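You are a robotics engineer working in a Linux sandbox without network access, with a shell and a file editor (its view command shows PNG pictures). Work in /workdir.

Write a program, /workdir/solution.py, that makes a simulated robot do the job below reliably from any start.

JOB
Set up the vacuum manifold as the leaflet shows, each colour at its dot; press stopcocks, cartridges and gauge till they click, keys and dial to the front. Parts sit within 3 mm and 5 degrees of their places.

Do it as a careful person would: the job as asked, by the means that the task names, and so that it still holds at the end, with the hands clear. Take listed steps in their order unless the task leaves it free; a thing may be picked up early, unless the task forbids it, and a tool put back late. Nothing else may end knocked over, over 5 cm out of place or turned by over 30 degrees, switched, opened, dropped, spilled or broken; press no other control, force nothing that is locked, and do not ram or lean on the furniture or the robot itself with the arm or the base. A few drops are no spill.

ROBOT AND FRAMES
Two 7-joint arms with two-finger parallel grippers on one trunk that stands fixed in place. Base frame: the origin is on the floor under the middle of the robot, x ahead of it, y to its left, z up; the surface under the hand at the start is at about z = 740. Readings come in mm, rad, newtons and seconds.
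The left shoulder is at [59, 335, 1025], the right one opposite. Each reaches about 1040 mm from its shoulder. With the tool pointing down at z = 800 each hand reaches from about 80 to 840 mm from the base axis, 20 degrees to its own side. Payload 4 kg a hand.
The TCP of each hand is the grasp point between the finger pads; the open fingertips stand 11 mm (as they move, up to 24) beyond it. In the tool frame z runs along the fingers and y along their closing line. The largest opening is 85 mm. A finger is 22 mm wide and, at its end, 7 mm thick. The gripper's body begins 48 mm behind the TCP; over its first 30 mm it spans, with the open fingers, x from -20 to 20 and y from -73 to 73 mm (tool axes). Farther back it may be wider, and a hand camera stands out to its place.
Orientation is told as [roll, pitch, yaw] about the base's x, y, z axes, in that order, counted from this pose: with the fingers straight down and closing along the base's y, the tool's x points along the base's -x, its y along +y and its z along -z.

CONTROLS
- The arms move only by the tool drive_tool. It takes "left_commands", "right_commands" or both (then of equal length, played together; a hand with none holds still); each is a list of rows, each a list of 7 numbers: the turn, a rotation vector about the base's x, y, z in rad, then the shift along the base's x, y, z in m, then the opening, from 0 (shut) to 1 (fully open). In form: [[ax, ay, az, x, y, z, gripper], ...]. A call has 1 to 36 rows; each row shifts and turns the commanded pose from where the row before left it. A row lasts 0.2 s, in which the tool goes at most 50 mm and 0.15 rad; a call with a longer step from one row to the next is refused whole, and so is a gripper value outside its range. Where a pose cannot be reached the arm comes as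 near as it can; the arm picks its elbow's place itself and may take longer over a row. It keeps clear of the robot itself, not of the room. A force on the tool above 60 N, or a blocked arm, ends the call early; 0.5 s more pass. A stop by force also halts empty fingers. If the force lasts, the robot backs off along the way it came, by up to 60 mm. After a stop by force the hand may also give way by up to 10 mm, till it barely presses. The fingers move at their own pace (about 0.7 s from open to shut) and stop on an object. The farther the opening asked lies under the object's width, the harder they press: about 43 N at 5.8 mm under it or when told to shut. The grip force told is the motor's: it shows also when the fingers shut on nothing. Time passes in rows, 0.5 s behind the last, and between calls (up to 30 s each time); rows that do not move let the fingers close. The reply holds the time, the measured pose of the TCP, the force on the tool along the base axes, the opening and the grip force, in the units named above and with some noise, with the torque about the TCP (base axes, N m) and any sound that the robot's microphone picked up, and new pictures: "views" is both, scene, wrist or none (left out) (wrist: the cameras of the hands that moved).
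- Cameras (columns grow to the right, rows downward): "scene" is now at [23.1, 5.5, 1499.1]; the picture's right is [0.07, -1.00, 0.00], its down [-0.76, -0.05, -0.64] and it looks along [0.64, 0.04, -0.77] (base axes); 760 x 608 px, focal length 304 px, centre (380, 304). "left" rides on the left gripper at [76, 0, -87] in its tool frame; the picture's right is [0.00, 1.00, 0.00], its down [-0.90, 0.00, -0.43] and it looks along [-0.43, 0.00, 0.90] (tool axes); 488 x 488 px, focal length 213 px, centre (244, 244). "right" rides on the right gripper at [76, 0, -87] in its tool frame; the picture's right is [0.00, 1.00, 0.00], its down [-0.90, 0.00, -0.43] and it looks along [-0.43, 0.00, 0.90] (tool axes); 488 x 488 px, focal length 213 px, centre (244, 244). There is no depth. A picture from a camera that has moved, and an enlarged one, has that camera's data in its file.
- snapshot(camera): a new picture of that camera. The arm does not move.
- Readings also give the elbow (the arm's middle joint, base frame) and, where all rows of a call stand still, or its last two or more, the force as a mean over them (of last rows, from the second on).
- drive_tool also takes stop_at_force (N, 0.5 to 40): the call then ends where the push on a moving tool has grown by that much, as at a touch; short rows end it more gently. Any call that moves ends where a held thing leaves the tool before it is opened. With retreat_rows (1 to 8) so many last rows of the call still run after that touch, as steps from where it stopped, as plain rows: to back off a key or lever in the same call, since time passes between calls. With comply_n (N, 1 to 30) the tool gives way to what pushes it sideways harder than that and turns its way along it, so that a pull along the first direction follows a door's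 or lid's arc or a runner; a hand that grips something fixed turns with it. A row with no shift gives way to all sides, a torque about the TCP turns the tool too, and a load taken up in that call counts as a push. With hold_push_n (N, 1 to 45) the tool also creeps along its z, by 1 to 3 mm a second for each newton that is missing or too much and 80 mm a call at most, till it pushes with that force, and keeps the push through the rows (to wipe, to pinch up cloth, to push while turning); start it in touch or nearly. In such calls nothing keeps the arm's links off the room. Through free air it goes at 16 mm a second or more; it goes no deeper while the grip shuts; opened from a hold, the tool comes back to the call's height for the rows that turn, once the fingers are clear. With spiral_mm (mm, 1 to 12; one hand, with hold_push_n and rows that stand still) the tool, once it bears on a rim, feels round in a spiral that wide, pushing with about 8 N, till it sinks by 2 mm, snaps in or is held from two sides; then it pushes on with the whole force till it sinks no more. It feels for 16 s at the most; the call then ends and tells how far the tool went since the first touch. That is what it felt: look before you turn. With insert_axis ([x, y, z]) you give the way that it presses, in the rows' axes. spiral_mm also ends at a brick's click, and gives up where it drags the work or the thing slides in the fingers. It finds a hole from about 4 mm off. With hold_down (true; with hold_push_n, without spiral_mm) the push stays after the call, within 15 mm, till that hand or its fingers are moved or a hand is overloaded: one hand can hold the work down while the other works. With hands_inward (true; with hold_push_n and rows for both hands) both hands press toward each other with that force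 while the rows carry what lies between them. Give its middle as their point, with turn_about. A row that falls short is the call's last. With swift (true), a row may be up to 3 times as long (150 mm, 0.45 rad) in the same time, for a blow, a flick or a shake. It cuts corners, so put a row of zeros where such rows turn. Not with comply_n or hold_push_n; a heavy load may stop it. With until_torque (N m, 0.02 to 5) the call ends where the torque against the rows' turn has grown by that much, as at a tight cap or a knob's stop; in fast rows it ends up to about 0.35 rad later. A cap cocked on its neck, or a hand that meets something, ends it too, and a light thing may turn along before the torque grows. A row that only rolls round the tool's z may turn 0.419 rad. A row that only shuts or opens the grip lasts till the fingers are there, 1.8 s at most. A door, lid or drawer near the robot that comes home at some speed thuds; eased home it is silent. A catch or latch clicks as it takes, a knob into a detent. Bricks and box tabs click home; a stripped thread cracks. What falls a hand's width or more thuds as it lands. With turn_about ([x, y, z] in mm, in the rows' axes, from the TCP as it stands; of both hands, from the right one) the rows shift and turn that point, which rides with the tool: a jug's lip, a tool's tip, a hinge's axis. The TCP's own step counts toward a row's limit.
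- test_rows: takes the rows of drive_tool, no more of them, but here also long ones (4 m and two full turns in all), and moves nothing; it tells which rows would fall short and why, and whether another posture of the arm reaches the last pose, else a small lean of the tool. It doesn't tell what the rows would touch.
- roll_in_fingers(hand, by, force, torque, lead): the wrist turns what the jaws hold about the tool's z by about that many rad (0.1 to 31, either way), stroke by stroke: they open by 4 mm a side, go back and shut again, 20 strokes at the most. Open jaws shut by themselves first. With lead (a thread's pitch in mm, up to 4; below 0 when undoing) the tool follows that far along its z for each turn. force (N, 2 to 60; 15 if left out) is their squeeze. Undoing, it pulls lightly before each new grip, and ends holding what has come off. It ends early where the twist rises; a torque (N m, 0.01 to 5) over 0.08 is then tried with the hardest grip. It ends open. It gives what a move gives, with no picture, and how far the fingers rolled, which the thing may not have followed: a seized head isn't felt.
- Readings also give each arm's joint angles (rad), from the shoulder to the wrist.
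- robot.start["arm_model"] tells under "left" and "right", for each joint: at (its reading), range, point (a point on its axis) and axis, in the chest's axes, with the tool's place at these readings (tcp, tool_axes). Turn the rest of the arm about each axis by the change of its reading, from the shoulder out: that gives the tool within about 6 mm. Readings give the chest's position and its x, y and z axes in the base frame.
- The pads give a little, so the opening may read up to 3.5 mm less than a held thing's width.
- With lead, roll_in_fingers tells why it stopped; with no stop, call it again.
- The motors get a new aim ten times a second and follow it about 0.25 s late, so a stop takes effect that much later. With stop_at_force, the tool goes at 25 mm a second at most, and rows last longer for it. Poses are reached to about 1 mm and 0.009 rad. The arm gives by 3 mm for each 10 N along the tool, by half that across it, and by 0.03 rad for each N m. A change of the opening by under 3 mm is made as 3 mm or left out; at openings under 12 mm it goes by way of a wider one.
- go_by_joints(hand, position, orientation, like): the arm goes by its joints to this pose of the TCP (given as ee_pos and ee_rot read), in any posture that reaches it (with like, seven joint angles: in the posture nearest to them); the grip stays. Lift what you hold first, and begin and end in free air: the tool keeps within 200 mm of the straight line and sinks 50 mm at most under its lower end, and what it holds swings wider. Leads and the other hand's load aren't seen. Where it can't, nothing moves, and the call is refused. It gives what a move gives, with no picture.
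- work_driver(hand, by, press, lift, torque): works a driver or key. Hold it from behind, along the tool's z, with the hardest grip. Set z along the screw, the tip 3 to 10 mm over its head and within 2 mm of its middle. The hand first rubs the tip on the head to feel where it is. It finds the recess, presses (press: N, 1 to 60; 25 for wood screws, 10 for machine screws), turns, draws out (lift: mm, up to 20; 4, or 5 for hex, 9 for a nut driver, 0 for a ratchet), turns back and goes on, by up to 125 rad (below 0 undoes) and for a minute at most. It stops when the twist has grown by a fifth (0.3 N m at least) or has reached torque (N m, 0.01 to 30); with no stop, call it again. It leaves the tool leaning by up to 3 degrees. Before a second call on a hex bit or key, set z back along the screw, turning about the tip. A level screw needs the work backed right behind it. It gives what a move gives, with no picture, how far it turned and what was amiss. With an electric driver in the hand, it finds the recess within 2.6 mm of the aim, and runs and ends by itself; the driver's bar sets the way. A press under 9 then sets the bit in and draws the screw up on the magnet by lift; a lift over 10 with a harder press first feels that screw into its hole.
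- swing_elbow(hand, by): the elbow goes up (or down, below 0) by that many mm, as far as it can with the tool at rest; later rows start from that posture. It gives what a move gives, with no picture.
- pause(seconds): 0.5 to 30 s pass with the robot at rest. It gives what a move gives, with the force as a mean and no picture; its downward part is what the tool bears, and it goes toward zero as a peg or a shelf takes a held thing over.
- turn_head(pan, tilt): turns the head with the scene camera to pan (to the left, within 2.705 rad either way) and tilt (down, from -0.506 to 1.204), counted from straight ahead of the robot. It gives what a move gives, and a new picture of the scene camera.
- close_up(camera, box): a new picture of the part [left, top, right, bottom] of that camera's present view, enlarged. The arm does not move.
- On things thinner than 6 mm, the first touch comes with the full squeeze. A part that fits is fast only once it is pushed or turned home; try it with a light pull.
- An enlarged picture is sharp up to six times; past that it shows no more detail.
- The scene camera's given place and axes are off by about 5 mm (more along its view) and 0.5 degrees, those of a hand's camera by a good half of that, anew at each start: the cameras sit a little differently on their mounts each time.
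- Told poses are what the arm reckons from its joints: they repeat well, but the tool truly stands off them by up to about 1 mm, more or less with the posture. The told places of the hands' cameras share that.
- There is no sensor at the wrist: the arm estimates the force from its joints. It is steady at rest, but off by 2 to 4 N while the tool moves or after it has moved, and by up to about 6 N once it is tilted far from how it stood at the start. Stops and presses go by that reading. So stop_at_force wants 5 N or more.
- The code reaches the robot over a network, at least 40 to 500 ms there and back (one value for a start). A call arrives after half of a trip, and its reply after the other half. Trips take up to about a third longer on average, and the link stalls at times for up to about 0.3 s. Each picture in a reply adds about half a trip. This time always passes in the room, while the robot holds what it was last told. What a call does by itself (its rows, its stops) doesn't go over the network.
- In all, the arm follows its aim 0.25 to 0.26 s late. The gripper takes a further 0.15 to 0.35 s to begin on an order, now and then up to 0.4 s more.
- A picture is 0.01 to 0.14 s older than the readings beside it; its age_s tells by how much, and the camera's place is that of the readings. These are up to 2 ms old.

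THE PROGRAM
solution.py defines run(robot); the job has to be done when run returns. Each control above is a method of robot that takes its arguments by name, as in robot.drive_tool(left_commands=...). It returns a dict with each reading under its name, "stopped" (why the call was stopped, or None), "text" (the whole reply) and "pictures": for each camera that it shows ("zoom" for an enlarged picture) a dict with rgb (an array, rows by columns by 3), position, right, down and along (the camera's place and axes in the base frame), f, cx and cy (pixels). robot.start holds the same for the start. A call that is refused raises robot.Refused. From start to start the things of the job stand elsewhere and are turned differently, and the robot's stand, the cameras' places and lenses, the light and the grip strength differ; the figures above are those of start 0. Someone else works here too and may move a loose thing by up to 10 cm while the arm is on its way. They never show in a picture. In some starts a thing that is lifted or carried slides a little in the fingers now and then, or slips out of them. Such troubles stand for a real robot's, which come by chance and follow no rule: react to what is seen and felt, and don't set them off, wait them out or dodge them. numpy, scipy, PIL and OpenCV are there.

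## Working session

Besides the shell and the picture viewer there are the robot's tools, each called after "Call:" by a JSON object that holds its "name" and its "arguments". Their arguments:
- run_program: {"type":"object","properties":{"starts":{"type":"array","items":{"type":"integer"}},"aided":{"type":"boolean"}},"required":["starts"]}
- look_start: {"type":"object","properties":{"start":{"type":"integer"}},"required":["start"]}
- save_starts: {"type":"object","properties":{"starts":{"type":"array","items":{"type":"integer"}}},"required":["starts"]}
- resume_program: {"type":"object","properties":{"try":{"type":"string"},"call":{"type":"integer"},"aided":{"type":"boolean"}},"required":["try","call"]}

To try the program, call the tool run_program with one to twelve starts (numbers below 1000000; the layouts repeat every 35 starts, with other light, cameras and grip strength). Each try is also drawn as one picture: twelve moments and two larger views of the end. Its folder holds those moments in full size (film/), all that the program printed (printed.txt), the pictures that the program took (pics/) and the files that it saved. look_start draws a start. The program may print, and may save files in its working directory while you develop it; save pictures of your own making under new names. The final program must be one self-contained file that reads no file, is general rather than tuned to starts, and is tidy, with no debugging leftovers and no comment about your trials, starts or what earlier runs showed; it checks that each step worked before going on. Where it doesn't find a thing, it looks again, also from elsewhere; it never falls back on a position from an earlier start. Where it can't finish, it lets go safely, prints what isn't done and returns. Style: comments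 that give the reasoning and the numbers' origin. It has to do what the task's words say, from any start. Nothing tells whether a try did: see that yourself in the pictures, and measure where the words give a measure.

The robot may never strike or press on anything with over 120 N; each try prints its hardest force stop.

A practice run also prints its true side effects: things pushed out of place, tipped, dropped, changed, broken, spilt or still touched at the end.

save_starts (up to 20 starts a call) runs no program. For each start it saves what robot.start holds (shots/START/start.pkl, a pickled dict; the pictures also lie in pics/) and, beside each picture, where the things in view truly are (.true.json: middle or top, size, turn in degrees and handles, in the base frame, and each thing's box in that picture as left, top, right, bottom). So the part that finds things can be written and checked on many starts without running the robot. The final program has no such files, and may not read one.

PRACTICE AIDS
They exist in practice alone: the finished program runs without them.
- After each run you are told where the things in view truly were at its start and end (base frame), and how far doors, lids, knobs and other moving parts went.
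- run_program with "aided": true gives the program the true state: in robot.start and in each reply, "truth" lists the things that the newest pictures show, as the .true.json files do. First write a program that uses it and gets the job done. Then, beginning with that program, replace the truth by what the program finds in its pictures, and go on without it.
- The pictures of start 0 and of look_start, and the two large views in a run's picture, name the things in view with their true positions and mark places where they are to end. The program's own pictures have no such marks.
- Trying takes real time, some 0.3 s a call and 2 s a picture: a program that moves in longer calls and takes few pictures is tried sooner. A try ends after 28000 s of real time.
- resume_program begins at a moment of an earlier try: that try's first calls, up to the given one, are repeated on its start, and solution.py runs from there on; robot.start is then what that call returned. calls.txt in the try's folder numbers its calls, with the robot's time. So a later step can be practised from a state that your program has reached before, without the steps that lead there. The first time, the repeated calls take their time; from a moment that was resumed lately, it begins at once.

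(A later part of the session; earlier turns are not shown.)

```bash
cd /workdir && cat src/f_room.py
```

```text
# ---------------------------------------------------------------------- room

# A thing counts as found from this colour score and this share of its edges on. Right matches
# come to about twice as much; wrong ones fail at least one of the two.
SURE_SCORE, SURE_EDGES = 0.2, 0.45


def level(at, slide=6, turn=5):
    """The freedom of something that stands at a known height."""
    return freedom(at, [slide * X, slide * Y], [rad(turn) * Z])


class Room:
    """Knows where everything is, keeps that up to date, and moves the hands through it."""

    def __init__(self, link):
        self.link = link
        self.hands = [Hand(link, side) for side in ('left', 'right')]
        self.camera = Camera(shift=6, turn=0.5)
        self.base, self.plate = Thing('base', base_shape()), Thing('plate', plate_shape())
        self.chamber, self.gauge = Thing('chamber', chamber_shape()), Thing('gauge', gauge_shape())
        self.leaflet = Thing('leaflet', leaflet_shape())
        self.racks = [Thing('rack', rack_shape(length)) for length in (273, 242)]
        self.vials, self.stopcocks, self.cartridges = (
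            [Thing(kind, shape(colour), colour) for colour in COLOURS] for kind, shape in (
                ('vial', vial_shape), ('stopcock', stopcock_shape), ('cartridge', cartridge_shape)))
        # In the order in which they are looked for: what is found can't be taken for the rest.
        self.things = [self.base, self.plate, self.leaflet, *self.racks, self.gauge,
                       *self.stopcocks, *self.cartridges, self.chamber, *self.vials]

    # ---- the model

    def solids(self, without=()):
        return union(t.placed for t in self.things if t.known and t not in without)

    def stack(self, thing):
        """The thing with all that stands in it."""
        return [thing] + [t for t in self.things if t.found and t.host and t.host.rests_on(thing)]

    def move(self, thing, to):
        change = to @ inv(thing.at)
        for member in self.stack(thing):
            member.at = change @ member.at

    def whole(self, thing):
        """A stand-in that has the shape of the thing's whole stack."""
        shape = union(t.shape.moved(inv(thing.at) @ t.at) for t in self.stack(thing))
        stand_in = Thing(thing.kind, shape, thing.colour, thing.at)
        stand_in.host = thing.host
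        return stand_in

    def heights(self, hand, without=()):
        other = self.hands[hand is self.hands[0]]
        return Heights(self.solids([hand.load, *without]) + other.shape.moved(other.rest),
                       self.leaflet)

    # ---- moving

    def clear_height(self, hand, heights, tools, *openings):
        """How far the hand with its load has to rise from these poses to pass over everything."""
        points = np.vstack(hand_skin(round(hand.width), *openings))
        if hand.load:
            points = np.vstack([points, carry(hand.hold, hand.load.shape.skin(6))])
        return heights.lift(carry(tools, points), 15) + 15

    def travel(self, hand, goal, opening=None):
        """Goes straight up, across at a clear height and straight down."""
        other = self.hands[hand is self.hands[0]]
        if goal is not hand.rest and norm(origin(other.at) - origin(other.rest)) > 20:
            self.travel(other, other.rest)
        way = between(hand.shoulder, hand.at, goal)
        opening = opening or hand.opening
        lift = self.clear_height(hand, self.heights(hand), way, opening or round(hand.width))
        cruise = np.max((way[:, 2, 3] + lift)[lift > 0], initial=0)
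        if cruise > 1150:
            raise Trouble(f'there is no way for the {hand.side} hand')
        way[:, 2, 3] = np.maximum(way[:, 2, 3], cruise)
        # The arm rounds corners off, so it waits a row at each.
        step = 30 if hand.load else 45
        rows = hand.rows([hand.at, way[0], way[0]], step)
        hand.opening = opening
        stopped = hand.drive(rows + hand.rows([*way, way[-1], goal], step))
        if stopped or norm(origin(hand.at) - origin(goal)) > 10:
            raise Trouble(f'the {hand.side} hand did not get there ({stopped})')
        hand.raise_elbow()

    def park(self):
        for hand in sorted(self.hands, key=lambda h: -norm(origin(h.at) - origin(h.rest))):
            if norm(origin(hand.at) - origin(hand.rest)) > 20:
                self.travel(hand, hand.rest)

    # ---- looking

    def view(self, hand, points=None):
        picture = hand.picture(points)
        return View(picture, hand.camera, hand.shape.moved(hand.at)).balance(self.solids())

    def overview(self):
        """The table as the head sees it, enlarged four times, put together from six tiles."""
        self.park()
        tiles = [[self.link('close_up', camera='scene', box=[u, v, u + 190, v + 152])['pictures']['zoom']
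                  for u in (95, 285, 475)] for v in (140, 292)]
        picture = dict(tiles[0][0], rgb=np.vstack([np.hstack([t['rgb'] for t in row]) for row in tiles]))
        blind = union(hand.shape.moved(hand.at) for hand in self.hands)
        return View(picture, self.camera, blind).balance(self.solids())

    def viewpoint(self, hand, thing, attitudes):
        """(cost, tool pose) for a good look at a thing: near, in the clear part of the picture,
        and from about 40 degrees off the vertical, since a vial's band shows only from the side."""
        middle, reach = thing.middle, 140 + 0.4 * thing.size
        spots = np.vstack([grid(middle + height * Z, 150, 50) for height in (60, 100, 140, 180)])
        tools = (pose(spots)[:, None] @ attitudes).reshape(-1, 4, 4)
        eyes = tools @ hand.eye
        sight = middle - origin(eyes)
        right, down, along = (dot(sight, eyes[:, :3, i]) for i in range(3))
        slant = np.arccos(-unit(sight)[:, 2])
        along = np.maximum(along, 1)
        cost = (strain(hand.shoulder, tools) + ((norm(sight) - reach) / 50) ** 2
                + ((slant - rad(38)) / rad(8 if thing.kind == 'vial' else 14)) ** 2
                + (right / along / 0.4) ** 2 + ((down / along + 0.2) / 0.25) ** 2)
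        heights, skin = self.heights(hand), thing.placed.skin(thing.size / 8)
        others = self.solids([hand.load, *self.stack(thing)])
        load = hand.load.shape.moved(hand.hold) if hand.load else union([])
        best = np.inf, None
        for i in np.argsort(cost)[:80]:
            if cost[i] >= best[0]:
                break
            if self.clear_height(hand, heights, tools[i], hand.FULL_WIDTH) <= 0:
                rays = skin - origin(eyes[i])
                screens = others + load.moved(tools[i])
                hidden = screens.cast(origin(eyes[i]), unit(rays))[0] < norm(rays) - 3
                best = min(best, (cost[i] + 8 * hidden.mean(), tools[i]), key=lambda b: b[0])
        return best

    def look_at(self, thing, hand=None, twists=(-60, 0, 60)):
        """Takes a hand to where it sees the thing well; gives that hand."""
        options = []
        for hand in [hand] if hand else self.hands:
            outward = spin(np.arctan2(*(thing.middle - hand.shoulder)[1::-1]))
            attitudes = np.array([outward @ spin(rad(lean), Y) @ spin(rad(180 + twist)) @ DOWN
                                  for lean in (15, 0, -15, -30, -45) for twist in twists])
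            options.append((*self.viewpoint(hand, thing, attitudes), hand))
        _, tool, hand = min(options, key=lambda option: option[0])
        if tool is None:
            raise Trouble(f'there is no view of the {thing.name}')
        self.travel(hand, tool)
        return hand

    def trial(self, view, thing, motions, reach):
        """(share of edges found, pose) of a fit that starts up to `reach` mm off."""
        copy = Thing(thing.kind, thing.shape, thing.colour, thing.at)
        span = int(np.clip(reach * view.scale(thing.middle), 4, 30))
        shares = fit([view], {copy: motions}, self.solids([thing]),
                     spans=(span, span, max(span // 2, 4), 4, 3))
        return shares[copy], copy.at

    def measure(self, view, thing, motions, reach=3):
        """Moves the thing to where it fits the view; tells whether it does."""
        share, at = self.trial(view, thing, motions, reach)
        if share > SURE_EDGES:
            self.move(thing, at)
        return share > SURE_EDGES

    def spot(self, view, thing, stances, places, step, least=SURE_SCORE):
        """Searches by colours, then fits the edges; tells whether the thing was found."""
        before, labels = thing.at, view.unexplained(self.solids(self.stack(thing)))
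        score, at = search(view, labels, self.whole(thing), stances, places, step)
        if score < least:
            return False
        self.move(thing, at)
        found, thing.found = thing.found, True
        if self.measure(view, thing, level(at), reach=2 + thing.size / 30):
            return True
        self.move(thing, before)
        thing.found = found
        return False

    def track(self, view, thing, radius):
        """Looks for a thing within this distance of where it was: by its edges alone, which
        also works where it shows only in part, and failing that by its colours first."""
        share, at = self.trial(view, thing, level(thing.at), min(radius, 3 + thing.size / 60))
        if share > SURE_EDGES + 0.15:
            self.move(thing, at)
            return True
        return (self.spot(view, thing, [attitude(thing.at)], grid(origin(thing.at), radius, 2), 2, least=0.1)
                or self.measure(view, thing, level(thing.at)))

    def review(self, view):
        """Marks as lost whatever this view shows to be gone from its place."""
        for thing in self.things:
            loose = thing.host is None and all(thing is not hand.load for hand in self.hands)
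            if loose and thing.found and view.shows(thing):
                labels = view.unexplained(self.solids(self.stack(thing)))
                score, _ = matches(view, labels, self.whole(thing), [attitude(thing.at)],
                                   grid(origin(thing.at), 6, 1.5))[0]
                thing.found = score > -0.2

    def find(self, view, thing):
        """Looks all over the table for a thing that stands on it."""
        step = 3 if thing.size < 100 else 6
        places = grid(np.append(WORK_AREA.mean(0), TABLE_Z), 700, step)
        stances = spin(np.zeros(1) if thing.kind in ROUND else circle(60))
        if thing is self.leaflet:
            places, stances = places + 200 * X, spin(rad(np.arange(-120, -59, 3)))
        places = places[(in_work_area(places) | (thing is self.leaflet))
                        & view.inside(view.pixel(places))]
        if thing is not self.leaflet and self.leaflet.found:
            free = Heights(self.solids(), self.leaflet).lift(places[:, None], 2) < 1
            places = places[free]
        return len(places) > 0 and self.spot(view, thing, stances, places, step)

    def fill_rack(self, view, rack, parts):
        """Tells which of these parts is in which of the rack's slots, by their colours."""
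        slots = pose(np.outer(SLOTS[parts[0].kind], X) + (RACK_TOP - ENTRY[parts[0].kind]) * Z)
        labels = view.unexplained(self.solids([rack, *parts]))
        for part in parts:
            part.host = rack
        scores = np.array([[matches(view, labels, part, [attitude(rack.at)], grid(origin(at), 5, 1), 1)[0][0]
                            for at in rack.at @ slots] for part in parts])
        for i, k in zip(*linear_sum_assignment(-scores)):
            if scores[i, k] > SURE_SCORE:
                parts[i].home = Seat(rack, slots[k], turns=24)
                parts[i].at, parts[i].found = parts[i].home.at, True

    def take_stock(self, view):
        """Looks in this view for all that is not known."""
        for thing in self.things:
            if thing.found:
                continue
            if thing is self.racks[0] and self.gauge.home is None:
                # The long rack is told from the short one, and end from end, by its gauge.
                seat = pose((*SLOTS['gauge'], 0, RACK_TOP - ENTRY['gauge']))
                pair = Thing('rack', thing.shape + self.gauge.shape.moved(seat))
                thing.found, thing.at = self.find(view, pair), pair.at
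            elif thing.kind in PUSH_FITS and thing.home is None:
                rack = self.racks[thing.kind == 'cartridge']
                if rack.found:
                    self.fill_rack(view, rack, [t for t in self.things
                                                if t.kind == thing.kind and t.home is None])
            else:
                self.find(view, thing)

    def missing(self):
        return [thing for thing in self.things if not thing.found]

    def survey(self):
        """Finds all that is not known: with the head, then from the hands. Gives the head's view."""
        overview = self.overview()
        self.review(overview)
        self.take_stock(overview)
        for x, y in ((480, 420), (740, 420), (740, 150), (480, 150), (480, -180), (740, -180)):
            if not self.missing():
                break
            hand = self.look_at(Thing('table', rod(130, (0, 1), 'any'), at=pose((x, y, TABLE_Z))))
            self.take_stock(self.view(hand))
        if self.missing():
            raise Trouble('not found: ' + ', '.join(thing.name for thing in self.missing()))
        return overview

    def calibrate(self, overview):
        """Works out how the three cameras sit. Seen with a hand turned three ways, the base
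        seems to wander by that camera's offset; the fit stops that. Tells whether it worked."""
        views, seen = [overview], []
        for hand, twist in itertools.product(self.hands, (-75, 0, 75)):
            self.look_at(self.base, hand, [twist])
            views.append(self.view(hand, self.base.placed.corners().reshape(-1, 3)))
            before = self.base.at
            if not self.spot(views[-1], self.base, [attitude(before)], grid(origin(before), 30, 2), 2):
                return False
            if not seen:
                # Most of the head camera's error shows as one shift of the whole table.
                shift, self.base.at = pose(origin(self.base.at) - origin(before)), before
                self.camera.mount = inv(overview.told) @ shift @ overview.at
                for thing in self.things:
                    thing.at = shift @ thing.at
            seen.append(origin(self.base.at))
        if np.ptp(seen, axis=0).max() > 15:
            return False
        marks = {thing: Thing(thing.kind, thing.shape, at=thing.at)
                 for thing in (self.base, self.plate, *self.racks)}
        shares = fit(views, {mark: level(mark.at) for mark in marks.values()}, self.solids(marks),
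                     [self.camera] + [hand.camera for hand in self.hands], spans=(14, 10, 6, 4, 3))
        for thing, mark in marks.items():
            self.move(thing, mark.at)
        for thing in (self.leaflet, self.chamber, *self.vials):
            self.track(overview, thing, 10)
        return shares[marks[self.base]] > SURE_EDGES
```

```bash
cd /workdir && cat src/g_job.py dev/debug.py
```

```text
# ----------------------------------------------------------------------- job

ATTEMPTS = 6        # for each part


class Job:
    def __init__(self, robot):
        self.link = Link(robot)
        self.room = room = Room(self.link)
        # The leaflet's steps 2 to 7. Step 1 only shows the base, which stays where it stands.
        self.steps = [
            {t: Seat(room.base, pose((STATION[t.colour], 0, 21)), turns=24) for t in room.vials},
            {room.chamber: Seat(room.base, pose((0, 0, 14)), turns=2)},
            {room.plate: Seat(room.chamber, pose((0, 0, 65)))},
            {t: Seat(room.plate, pose((STATION[t.colour], 0, 19)), clicks=True) for t in room.stopcocks},
            {room.gauge: Seat(room.plate, pose((GAUGE_STATION, 0, 19.5)), clicks=True)},
            {t: Seat(host, pose((0, 0, 25)), turns=24, clicks=True)
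             for t, host in zip(room.cartridges, room.stopcocks)}]
        self.done = []

    def prepare(self):
        room = self.room
        for hand in room.hands:
            hand.unwind()
        for hand in room.hands:
            hand.drive(hand.rows(between(hand.shoulder, hand.at, hand.rest)))
            hand.raise_elbow()
        self.link('turn_head', pan=0.14, tilt=0.9)      # to the middle of the work area
        for _ in range(3):
            if room.calibrate(room.survey()):
                return
            room.base.found = False
        raise Trouble('the cameras do not agree on where the base is')

    # ---- choosing

    def choose(self, thing, goals, penalty=0):
        room = self.room
        return min((best_plan(hand, room.heights(hand, [thing]), thing.at, goals, grasps(thing), penalty)
                    for hand in room.hands), key=lambda plan: plan.cost)

    def stopovers(self, thing, seat):
        """Places to set a part down and take it anew, and what the second leg would cost."""
        room = self.room
        if thing.home:
            slots = {t.home for t in room.things if t.kind == thing.kind
                     and (t is thing or t.host is not t.home.host)}
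            seats = [Seat(slot.host, slot.local @ spin(a)) for slot in slots for a in circle(12)]
        else:
            # Between the things that stand on it there is sure to be table.
            hull = cv2.convexHull(room.solids().corners()[..., :2].reshape(-1, 2).astype(np.float32))
            spots = [p for p in grid(origin(room.base.at), 400, 50)
                     if cv2.pointPolygonTest(hull, tuple(p[:2]), True) > thing.size / 4]
            poses = (pose(spots)[:, None] @ spin(circle(1 if thing.kind in ROUND else 8))).reshape(-1, 4, 4)
            heights = room.heights(room.hands[0], [thing])
            seats = [Seat(None, at) for at in
                     poses[heights.lift(carry(poses, thing.shape.skin(15)), 25) < 1]]
        tools, _, costs = upright_grasps(thing.kind)
        starts = np.array([s.at for s in seats]).reshape(-1, 1, 4, 4)
        onward = np.min([(costs + strain(h.shoulder, starts @ tools)
                          + strain(h.shoulder, seat.poses[:, None] @ tools).min(0)).min(1)
                         for h in room.hands], 0)
        return seats, onward

    def plan(self, thing, seat):
        """A plan and the seat that it leads to: the part's own, or else a stopover."""
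        direct = self.choose(thing, seat.poses)
        if direct.cost > 7:
            seats, onward = self.stopovers(thing, seat)
            relay = self.choose(thing, np.array([s.at for s in seats]).reshape(-1, 4, 4), onward + 3)
            if relay.cost < direct.cost:
                return relay, seats[relay.goal]
        if np.isinf(direct.cost):
            raise Trouble(f'there is no way to take the {thing.name}')
        return direct, seat

    # ---- taking

    def pick(self, thing, seat):
        """Takes the part up; gives the hand and the seat that it is bound for."""
        room = self.room
        plan, _ = self.plan(thing, seat)
        self.glance(plan.hand, thing, thing.at @ plan.grasp, plan.width + SLACK)
        plan, seat = self.plan(thing, seat)
        hand, heights = plan.hand, room.heights(plan.hand)
        tool = thing.at @ plan.grasp
        above = heights.lift(carry(tool, np.vstack(hand_skin(plan.width, plan.width + SLACK))), 8) + 12
        room.travel(hand, raised(tool, above), plan.width + SLACK)
        # A last look, from where the arm's own error is nearly that of the grasp.
        view = room.view(hand, self.around(thing))
        if view.shows(thing) and not room.track(view, thing, 6):
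            raise Trouble(f'the {thing.name} is not where it was')
        tool = thing.at @ plan.grasp
        hand.settle(raised(tool, above))
        if hand.shift((origin(tool) - origin(hand.at)) * Z, 5, stop_at_force=10):
            hand.shift(above * Z)
            raise Trouble(f'the fingers met something over the {thing.name}')
        hand.settle(tool, tries=2)
        hand.grip(0)
        if abs(hand.width - plan.width + 0.5) > 3:
            width = hand.width
            hand.grip(max(width, plan.width) + SLACK)
            hand.shift(above * Z, 20)
            raise Trouble(f'the fingers shut to {width} mm, which is not the {thing.name}')
        # The fingers have centred the part; its height is still that of its seat.
        hold = inv(hand.at) @ thing.at
        pinch = origin(hold @ plan.grasp)
        thing.at = hand.at @ pose(-pinch[1] * Y) @ hold
        view = room.view(hand, self.around(thing))
        room.measure(view, thing, level(thing.at, 1, 4))
        hand.take(thing)
        hand.seeming = inv(thing.at) @ self.slid(hand, view, 4, 5, reach=2)[1]
        hand.shift((ENTRY[thing.kind] + 5) * Z, 6)
        return hand, seat

    def around(self, *things):
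        """Points that frame these things with some room to spare."""
        return np.vstack([thing.middle + (thing.size / 2 + 15) * np.vstack([np.eye(3), -np.eye(3)])
                          for thing in things])

    def glance(self, hand, thing, tool, opening=None):
        """Measures a thing, and checks on all else in view, with the hand already turned as it
        is in `tool`. If the thing is not there, it looks once more from elsewhere."""
        room = self.room
        _, tool = room.viewpoint(hand, thing, attitude(tool)[None])
        for tool in (tool, None):
            if tool is None:
                room.look_at(thing, hand)
            else:
                room.travel(hand, tool, opening)
            view = room.view(hand)
            room.review(view)
            if room.missing():
                break
            if room.track(view, thing, 12):
                return
        else:
            thing.root.found = False
        raise Trouble('moved: ' + ', '.join(thing.name for thing in room.missing()))

    # ---- putting

    def sight(self, hand, seat):
        """Measures the part in the hand and its seat in one picture, so that the camera's error
        drops out of the difference."""
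        room, thing = self.room, hand.load
        mark = Thing('seat', rod(30, (0, 1), 'any'), at=raised(seat.at, ENTRY[thing.kind]))
        view = room.view(hand, self.around(thing, mark))
        if seat.frame and thing is not room.plate and not room.track(view, seat.frame, 5):
            self.glance(hand, seat.frame, hand.at)
            return
        self.follow(hand, view)

    def slid(self, hand, view, slide, swing, reach):
        """A fit of the part in the hand, which may have slid along the pads by about so many mm
        and swung about their closing line by about so many degrees."""
        thing, (x, y, z) = hand.load, hand.at[:3, :3].T
        motions = freedom(thing.at, [slide * x, 0.3 * y, slide * z],
                          [rad(swing) * y, rad(2) * thing.at[:3, 2]], carry(hand.at, (0, 0, 12)))
        return self.room.trial(view, thing, motions, reach)

    def follow(self, hand, view):
        """Keeps track of the part in the hand. Its depth shows poorly, so it is compared with
        how it seemed when it was taken, and a slide is believed only if it fits clearly better."""
        thing = hand.load
        thing.at = hand.at @ hand.hold @ hand.seeming
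        share, at = self.slid(hand, view, 0.3, 0.4, reach=1.5)
        wide_share, wide = self.slid(hand, view, 4, 5, reach=7)
        if max(share, wide_share) > SURE_EDGES:
            hand.hold = inv(hand.at) @ (wide if wide_share > share + 0.1 else at) @ inv(hand.seeming)
        thing.at = hand.at @ hand.hold

    def approach(self, hand, seat):
        """Brings the part to 4 mm over its seat's mouth, looking twice on the way."""
        room, thing = self.room, hand.load
        for _ in range(3):
            option = inv(hand.hold)[None], [round(hand.width)], np.zeros(1)
            plan = best_plan(hand, room.heights(hand), None, seat.poses, option)
            if np.isinf(plan.cost):
                raise Trouble(f'the {thing.name} does not go to its place held like this')
            goal = seat.poses[plan.goal]
            if seat.frame and thing is room.plate:      # from above, it hides its seat
                self.glance(hand, seat.frame, goal @ plan.grasp)
            above = room.clear_height(hand, room.heights(hand), goal @ plan.grasp)
            room.travel(hand, raised(goal @ plan.grasp, above))
            self.sight(hand, seat)
            if norm(origin(seat.at) - origin(goal)) < 8:
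                break
        else:
            raise Trouble(f'the place of the {thing.name} keeps moving')
        entry = ENTRY[thing.kind] if seat.host else 0
        hand.settle(raised(seat.nearest(thing.at) @ inv(hand.hold), above), tries=2)
        if hand.shift((entry + 4 - above) * Z, 5, stop_at_force=10):
            hand.shift(20 * Z)
            raise Trouble(f'the {thing.name} met something on its way down')
        self.sight(hand, seat)

    def enter(self, hand, seat):
        """Lowers the part into its seat; where it catches on the rim, the hand feels round.
        Gives the force that was read before the touch."""
        thing = hand.load
        entry = ENTRY[thing.kind] if seat.host else 0
        tool = seat.nearest(thing.at) @ inv(hand.hold)
        hand.settle(raised(tool, entry + 3))
        free = hand.force
        # Aimed 5 mm too deep, the soft arm bears on the seat, or on the rim, with a few newtons.
        hand.shift((tool[2, 3] - 5 - hand.at[2, 3]) * Z, 2, stop_at_force=8)
        if seat.host and hand.at[2, 3] > tool[2, 3] + 2.5:
            hand.shift((0, 0, 0), hold_push_n=10, spiral_mm=4, insert_axis=[0, 0, -1])
            if hand.at[2, 3] > tool[2, 3] + entry / 2:
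                hand.unload(free)
                hand.shift((entry + 5) * Z, 10)
                raise Trouble(f'the {thing.name} does not go in')
        return free

    def press(self, hand, free, most):
        """Pushes down by about 4 N at a time till something clicks; tells whether it did."""
        clicks, start = self.link.clicks, hand.at[2, 3]
        for _ in range(25):
            push = hand.force - free
            if push[2] > most or hand.at[2, 3] < start - 4:
                break
            # The arm swerves under load; easing that off keeps the push straight.
            hand.shift(np.append(0.2 * push[:2], -3), 3)
            if self.link.clicks > clicks:
                break
        hand.unload(free)
        return self.link.clicks > clicks

    def place(self, hand, seat):
        """Puts the part in and lets go; tells whether it clicked."""
        thing, clicks = hand.load, self.link.clicks
        self.approach(hand, seat)
        free = self.enter(hand, seat)
        if seat.clicks and self.link.clicks == clicks:
            self.press(hand, free, 50)
        hand.unload(free)
        hand.load, thing.host, thing.at = None, seat.host, seat.nearest(thing.at)
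        if thing.kind == 'chamber' and seat.host:
            thing.at = seat.at      # it is the same both ways round; the plate's seat is not
        hand.grip(hand.width + SLACK)
        hand.shift(max(self.room.clear_height(hand, self.room.heights(hand), hand.at), 10) * Z, 12)
        return self.link.clicks > clicks

    def check(self, hand, thing, seat):
        """Measures how the part sits; the job allows 3 mm and 5 degrees."""
        room = self.room
        view = room.view(room.look_at(thing, hand), self.around(thing))
        room.track(view, seat.frame, 5)
        loose = freedom(thing.at, [0.5 * X, 0.5 * Y, 3 * Z], rad([2 * X, 2 * Y, 5 * Z]))
        if not room.measure(view, thing, loose, reach=4):
            raise Trouble(f'the {thing.name} does not show in its place')
        error = inv(seat.nearest(thing.at)) @ thing.at
        turn = tilt(error) if thing.kind in ROUND else norm(rotvec(error))
        print(thing.name, origin(error).round(1), np.degrees(rotvec(error)).round(1), np.degrees(turn).round(1))
        thing.at = seat.nearest(thing.at)

    def install(self, thing, seat):
        room = self.room
        for _ in range(ATTEMPTS):
            try:
                if room.missing():
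                    room.survey()
                hand = next((h for h in room.hands if h.load is thing), None)
                if hand is None:
                    hand, bound = self.pick(thing, seat)
                clicked = self.place(hand, bound)
                if bound is seat:
                    print(thing.name, 'clicked', clicked)
                    self.check(hand, thing, seat)
                    return
            except Trouble as trouble:
                print(trouble)
        raise Trouble(f'gave up on the {thing.name}')

    def work(self):
        self.prepare()
        for step in self.steps:
            # Within a step the order is free: the easiest part first makes room for the others.
            while todo := [thing for thing in step if thing not in self.done]:
                thing = min(todo, key=lambda t: self.choose(t, step[t].poses).cost)
                self.install(thing, step[thing])
                self.done.append(thing)


def run(robot):
    job = Job(robot)
    try:
        job.work()
    except Trouble as trouble:
        print(trouble)
    job.room.park()


# ---- development hooks
import pickle, time, os, traceback
np.set_printoptions(precision=2, suppress=True, linewidth=220)
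_log = open('log.txt', 'w', buffering=1)
_n = [0]
def L(*a): print(*a, file=_log)
_print = print
def print(*a, **k):
    _print(*a, **k)
    if 'file' not in k: _print('>>>', *a, file=_log)
_call = Link.__call__
_truth = []
def _true(t):
    if not _truth: return ''
    things = _truth[0].get('things', _truth[0]) if isinstance(_truth[0], dict) else _truth[0]
    for u in things:
        w = u['name'].split()
        if w[-1] == t.kind and (t.colour is None or w[0] == t.colour):
            e = t.middle - u['centre']
            return f"| err {e.round(1)} yaw {0 if t.kind in ROUND else np.degrees(wrapped(heading(t.at) - rad(u['yaw']))):.0f} tilt {np.degrees(tilt(t.at)):.0f}/{u['tilt']}"
    return ''
def _logged(self, control, **k):
    _n[0] += 1
    r = _call(self, control, **k)
    side = k.get('hand') or ('left' if 'left_commands' in k else 'right' if 'right_commands' in k else None)
    if side:
        rows = np.array(k.get(side + '_commands', [[0] * 7]))
        extra = [l for l in r['text'].split('\n') if l and not l.startswith(('left', 'right', 'chest', 'head', 'clock'))]
        L(_n[0], f"t{r['clock']:.0f}", side[0], control[:5], len(rows), (rows[:, 3:6].sum(0) * 1000).round(1), 'at', r[side + '_ee_pos'], 'F', r[side + '_contact_force'], 'w', r[side + '_grip_width'], r[side + '_grip_force'], *( ['q', r[side + '_joint angles']] if len(rows) > 12 else []), *extra)
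    else: L(_n[0], control, k)
    if 'truth' in r and r.get('pictures'): _truth[:] = [r['truth']]
    return r
Link.__call__ = _logged
_fit = fit
os.makedirs('ov', exist_ok=True)
_k = [0]
def fit(views, loose, others, cameras=(), **k):
    before = {t: t.at for t in loose}
    q = _fit(views, loose, others, cameras, **k)
    for t in loose:
        L('   fit', t.name, f'q{q[t]:.2f}', 'd', (origin(t.at) - origin(before[t])).round(1), np.degrees(rotvec(t.at @ inv(before[t]))).round(1), 'at', origin(t.at).round(1), np.degrees(heading(t.at)).round(1), _true(t))
    for c in cameras: L('   mount', origin(c.mount), np.degrees(rotvec(c.mount)))
    if len(views) == 1:
        v = views[0]
        if not hasattr(v, 'canvas'): v.canvas = np.clip(v.rgb[..., ::-1], 0, 255).astype(np.uint8).copy(); v.number = _n[0]
        for t in loose:
            P, *_ = edges(v, t, others, 3)
            for p in v.pixel(P): cv2.circle(v.canvas, tuple(np.round(p).astype(int).tolist()), 1, (255, 0, 255) if q[t] > SURE_EDGES else (0, 0, 255), -1)
        cv2.imwrite(f'ov/{v.number:03d}.jpg', v.canvas)
    return q
_vinit, _balance, _rinit = View.__init__, View.balance, Room.__init__
_room = []
def _ri(self, link): _rinit(self, link); _room.append(self)
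def _vi(self, picture, camera, blind): _vinit(self, picture, camera, blind); self.picture = picture
def _bal(self, scene):
    _balance(self, scene)
    self.canvas = np.clip(self.rgb[..., ::-1], 0, 255).astype(np.uint8).copy(); self.number = _n[0]
    cv2.imwrite(f'ov/{self.number:03d}.jpg', self.canvas)
    room = _room[0]
    pickle.dump(dict(picture=dict(self.picture, rgb=cv2.imencode('.jpg', self.picture['rgb'], [cv2.IMWRITE_JPEG_QUALITY, 97, cv2.IMWRITE_JPEG_SAMPLING_FACTOR, cv2.IMWRITE_JPEG_SAMPLING_FACTOR_444])[1]), mount=self.camera.mount, gain=self.camera.gain, blind=self.blind.fields(),
                     things=[(t.at if t.found else None, room.things.index(t.host) if t.host else None) for t in room.things], tools=[h.at for h in room.hands]), open(f'ov/{self.number:03d}.pkl', 'wb'))
    return self
View.__init__, View.balance, Room.__init__ = _vi, _bal, _ri
_search = search
def search(view, labels, thing, stances, places, step):
    s, at = _search(view, labels, thing, stances, places, step)
    L('   search', thing.name, len(places), f'{s:.2f}', origin(at).round(1))
    return s, at
def _wrap(cls, name):
    f = getattr(cls, name)
    def g(self, *a, **k):
        L(f'== {name}', *[x.name if isinstance(x, Thing) else x.side for x in a if isinstance(x, (Thing, Hand))], f'cpu{time.process_time():.0f}')
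        r = f(self, *a, **k)
        if name == 'plan': L('   plan', r[0].hand.side, f'cost {r[0].cost:.1f} width {r[0].width} lean {np.degrees(tilt(r[0].grasp @ DOWN)):.0f}', 'direct' if r[1] is a[1] else 'relay')
        return r
    setattr(cls, name, g)
for _c, _names in ((Job, 'install pick plan approach enter press check'), (Room, 'survey calibrate')):
    for _name in _names.split(): _wrap(_c, _name)
_run = run
def run(robot):
    try: _run(robot)
    except Exception: print(traceback.format_exc())
```

View /workdir/start0/pics/000_scene.png

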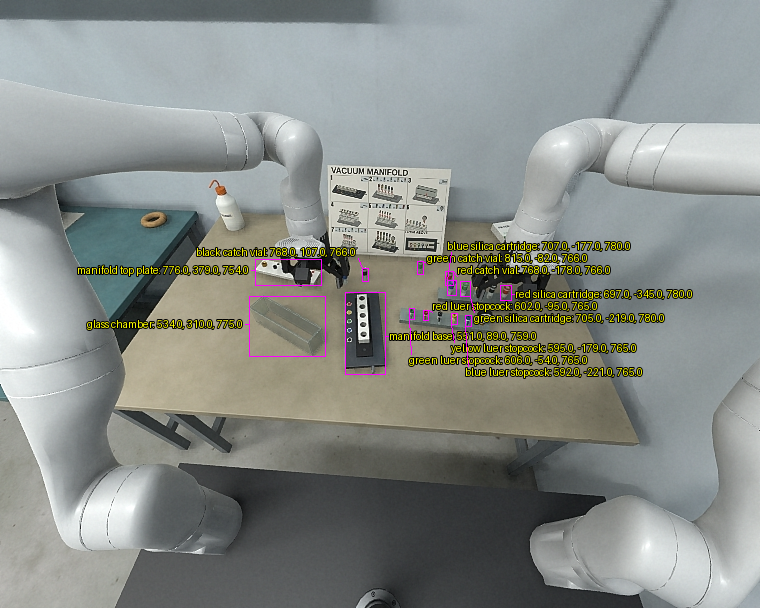

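```bash
cd /workdir && cat dev/lib.py dev/bench.py dev/dimfit.py dev/ov.py dev/lg.sh dev/at.sh; ls runs/020 runs/020/ov | head -150; du -sh runs
```

```text
import sys,glob
sys.path.insert(0,'/workdir/dev')
for f in sorted(glob.glob('/workdir/src/*.py')): exec(compile(open(f).read(),f,'exec'))
from PIL import Image
np.set_printoptions(precision=2,suppress=True,linewidth=200)
def toolpose(r,h): return pose(r[h+'_ee_pos'],Rotation.from_euler('xyz',r[h+'_ee_rot']).as_rotvec())@spin(np.pi,Y)
def handshape(r,h): w=r[h+'_grip_width']; return (fingers_shape(w)+wrist_shape(w)).moved(toolpose(r,h))
LAB=RGB.copy(); LAB[PAINT['glass']]=(0,255,255); LAB[PAINT['grey']]=(150,150,200); LAB[PAINT['any']]=(255,0,255); LAB[PAINT['white']]=255; LAB[PAINT['black']]=0
def drawn(view,things,scale=1,others=None):
    im=cv2.resize(np.clip(view.rgb,0,255).astype(np.uint8),None,fx=scale,fy=scale,interpolation=cv2.INTER_CUBIC)
    for t in things:
        if not t.known: continue
        rest=union([view.blind]+[u.placed for u in things if u is not t and u.known])
        P,*_=edges(view,t,rest,3)
        for p in view.pixel(P): cv2.circle(im,tuple(np.round((p+.5)*scale-.5).astype(int)),1,(255,0,255),-1)
    return im
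def sheet(ims,cols,out='/tmp/m.png'):
    h=max(i.shape[0] for i in ims); w=max(i.shape[1] for i in ims); M=np.zeros((h*-(-len(ims)//cols),w*cols,3),np.uint8)
    for k,i in enumerate(ims): M[k//cols*h:k//cols*h+i.shape[0],k%cols*w:k%cols*w+i.shape[1]]=i
    Image.fromarray(M).save(out)
def saved(run,n):
    "the view and the room as they were at call n of a run"
    import pickle
    d=pickle.load(open(glob.glob(f'/workdir/runs/{run}*/ov/{n:03d}.pkl')[0],'rb'))
    class Rb: Refused=Exception; start=pickle.load(open('/workdir/shots/0/start.pkl','rb'))
    room=Room(Link(Rb)); cam=Camera(3,.3); cam.mount,cam.gain=d['mount'],d['gain']
    for t,(at,h) in zip(room.things,d['things']): t.found=at is not None and at[2,3]>0; t.at=np.eye(4) if at is None else at; t.host=None if h is None else room.things[h]
    room.tools=d['tools']; room.by={t.name:t for t in room.things}
    return View(dict(d['picture'],rgb=cv2.imdecode(d['picture']['rgb'],1)),cam,Shape(*d['blind'])).balance(room.solids()),room
exec(open('/workdir/dev/lib.py').read())
import os,collections
run=sys.argv[1]; ns=sorted(int(os.path.basename(f)[:3]) for f in glob.glob(f'/workdir/runs/{run}*/ov/*.pkl'))
ns=[n for n in ns if int(sys.argv[2])<=n<=int(sys.argv[3])][::int(sys.argv[4])]
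rng=np.random.default_rng(0); R=collections.defaultdict(list)
for n in ns:
    v,room=saved(run,n)
    for t in room.things:
        if not t.known or t.kind=='leaflet' or not v.shows(t) or v.scale(t.middle)<0.9: continue
        if t.host is None and t.at[2,3]>741: continue
        d,_,_=(room.solids(room.stack(t))+v.blind).cast(origin(v.at),unit(t.middle-origin(v.at))[None])
        if d[0]<norm(t.middle-origin(v.at))-10 and t.size<100: continue
        true=t.at
        for neg in (0,1):
            if neg and t.host: continue
            a=rng.uniform(0,6.3); off=np.array([np.cos(a),np.sin(a),0])*(rng.uniform(35,70) if neg else 4)
            room.move(t,pose(off)@true)
            if v.shows(t):
                labels=v.unexplained(room.solids(room.stack(t)))
                sc,at=search(v,labels,room.whole(t),[attitude(t.at)],grid(origin(t.at),12,2),2)
                room.move(t,at); tr=Thing(t.kind,t.shape,t.colour,at)
                span=int(np.clip((2+t.size/30)*v.scale(t.middle),4,30))
                q=fit([v],{tr:level(at)},room.solids([t]),spans=(span,span,max(span//2,4),4,3))[tr]
                R[t.kind+(' in' if t.host and t.host.kind!='rack' else ''),neg].append((sc,q,norm(origin(tr.at)-origin(true)),n,t.colour))
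            room.move(t,true)
for k in sorted(R):
    a=np.array([r[:3] for r in R[k]]); 
    print(k,len(a),'score',np.percentile(a[:,0],[0,10,50,90,100]).round(2),'q',np.percentile(a[:,1],[0,10,50,90,100]).round(2),*([] if k[1] else ['err',np.percentile(a[:,2],[50,90,100]).round(1)]))
    w=sorted(R[k],key=lambda r:(r[0]+r[1])*(-1 if k[1] else 1))[:3]; print('      ',[(round(r[0],2),round(r[1],2),r[3],r[4]) for r in w])
exec(open('/workdir/dev/lib.py').read())
from scipy.optimize import least_squares
def dimfit(items, make, p0, yaw=False):
    """items: (view, room, thing); make(params, colour) -> shape. Alternates pose fits and a size step."""
    p=np.array(p0,float)
    for it in range(4):
        S=[]
        for v,room,t in items:
            t.shape=make(p,t.colour); a=t.at
            q,t.at=room.trial(v,t,level(t.at,3,5 if yaw else .01),1.2)
            P,N,w,_=edges(v,t,room.solids([t]),4)
            # which solid and where on it
            loc=carry(inv(t.at),P); d=abs(t.shape.distance(loc)); k=d.argmin(0)
            u=np.einsum('nij,ni->nj',t.shape.at[k,:3,:3],loc-origin(t.shape.at[k]))/t.shape.half[k]
            S.append((v,t,k,u,N,w,P,q))
        def res(x):
            out=[]
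            for i,(v,t,k,u,N,w,P,q) in enumerate(S):
                sh=make(x[:len(p)],t.colour); loc=np.einsum('nij,nj->ni',sh.at[k,:3,:3],u*sh.half[k])+origin(sh.at[k])
                Q=carry(t.at,loc)+(*x[len(p)+2*i:len(p)+2*i+2],0)
                out.append(dot(Q-origin(v.at),N)*np.sqrt(w/max(len(w),40)*40))
            return np.r_[np.concatenate(out),(x[:len(p)]-p0)*.1]
        r=least_squares(res,np.r_[p,np.zeros(2*len(S))],loss='cauchy',f_scale=.2); p=r.x[:len(p)]
        print(p.round(2),'q',np.round([s[-1] for s in S],2).mean().round(2),len(S))
    return p
import sys,glob
sys.path.insert(0,'/workdir/dev')
from mont import mont
import os
if os.path.exists("/tmp/m.png"): os.remove("/tmp/m.png")
d=glob.glob(f'/workdir/runs/{sys.argv[1]}*')[0]
fs=[(glob.glob(f'{d}/ov/{int(n):03d}.jpg')+glob.glob(f'{d}/pics/{int(n):03d}_*.png'))[0] for n in sys.argv[2:]]
mont(fs,'/tmp/m.png',min(4,len(fs)),488)
#!/bin/bash
# lg.sh run from to : log between two call numbers
awk -v a=$2 -v b=$3 '/^[0-9]+ /{n=$1} n>=a && n<=b' /workdir/runs/$1*/log.txt | grep -v "'camera': 'scene'" | sed -E "s/ q \[[^]]*\]//; s/\{'camera': //; s/  +/ /g; s/\[ /[/g; s/ \]/]/g; s/, /,/g; s/the commanded pose is now the measured one//" | cut -c1-170
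#!/bin/bash
# at.sh run "pattern" : call numbers at which the pattern occurs in the log
awk -v p="$2" '/^[0-9]+ /{n=$1} $0 ~ p {print n": "$0}' /workdir/runs/$1*/log.txt | cut -c1-${3:-150}
703M	runsls: cannot access 'runs/020': No such file or directory
ls: cannot access 'runs/020/ov': No such file or directory
```

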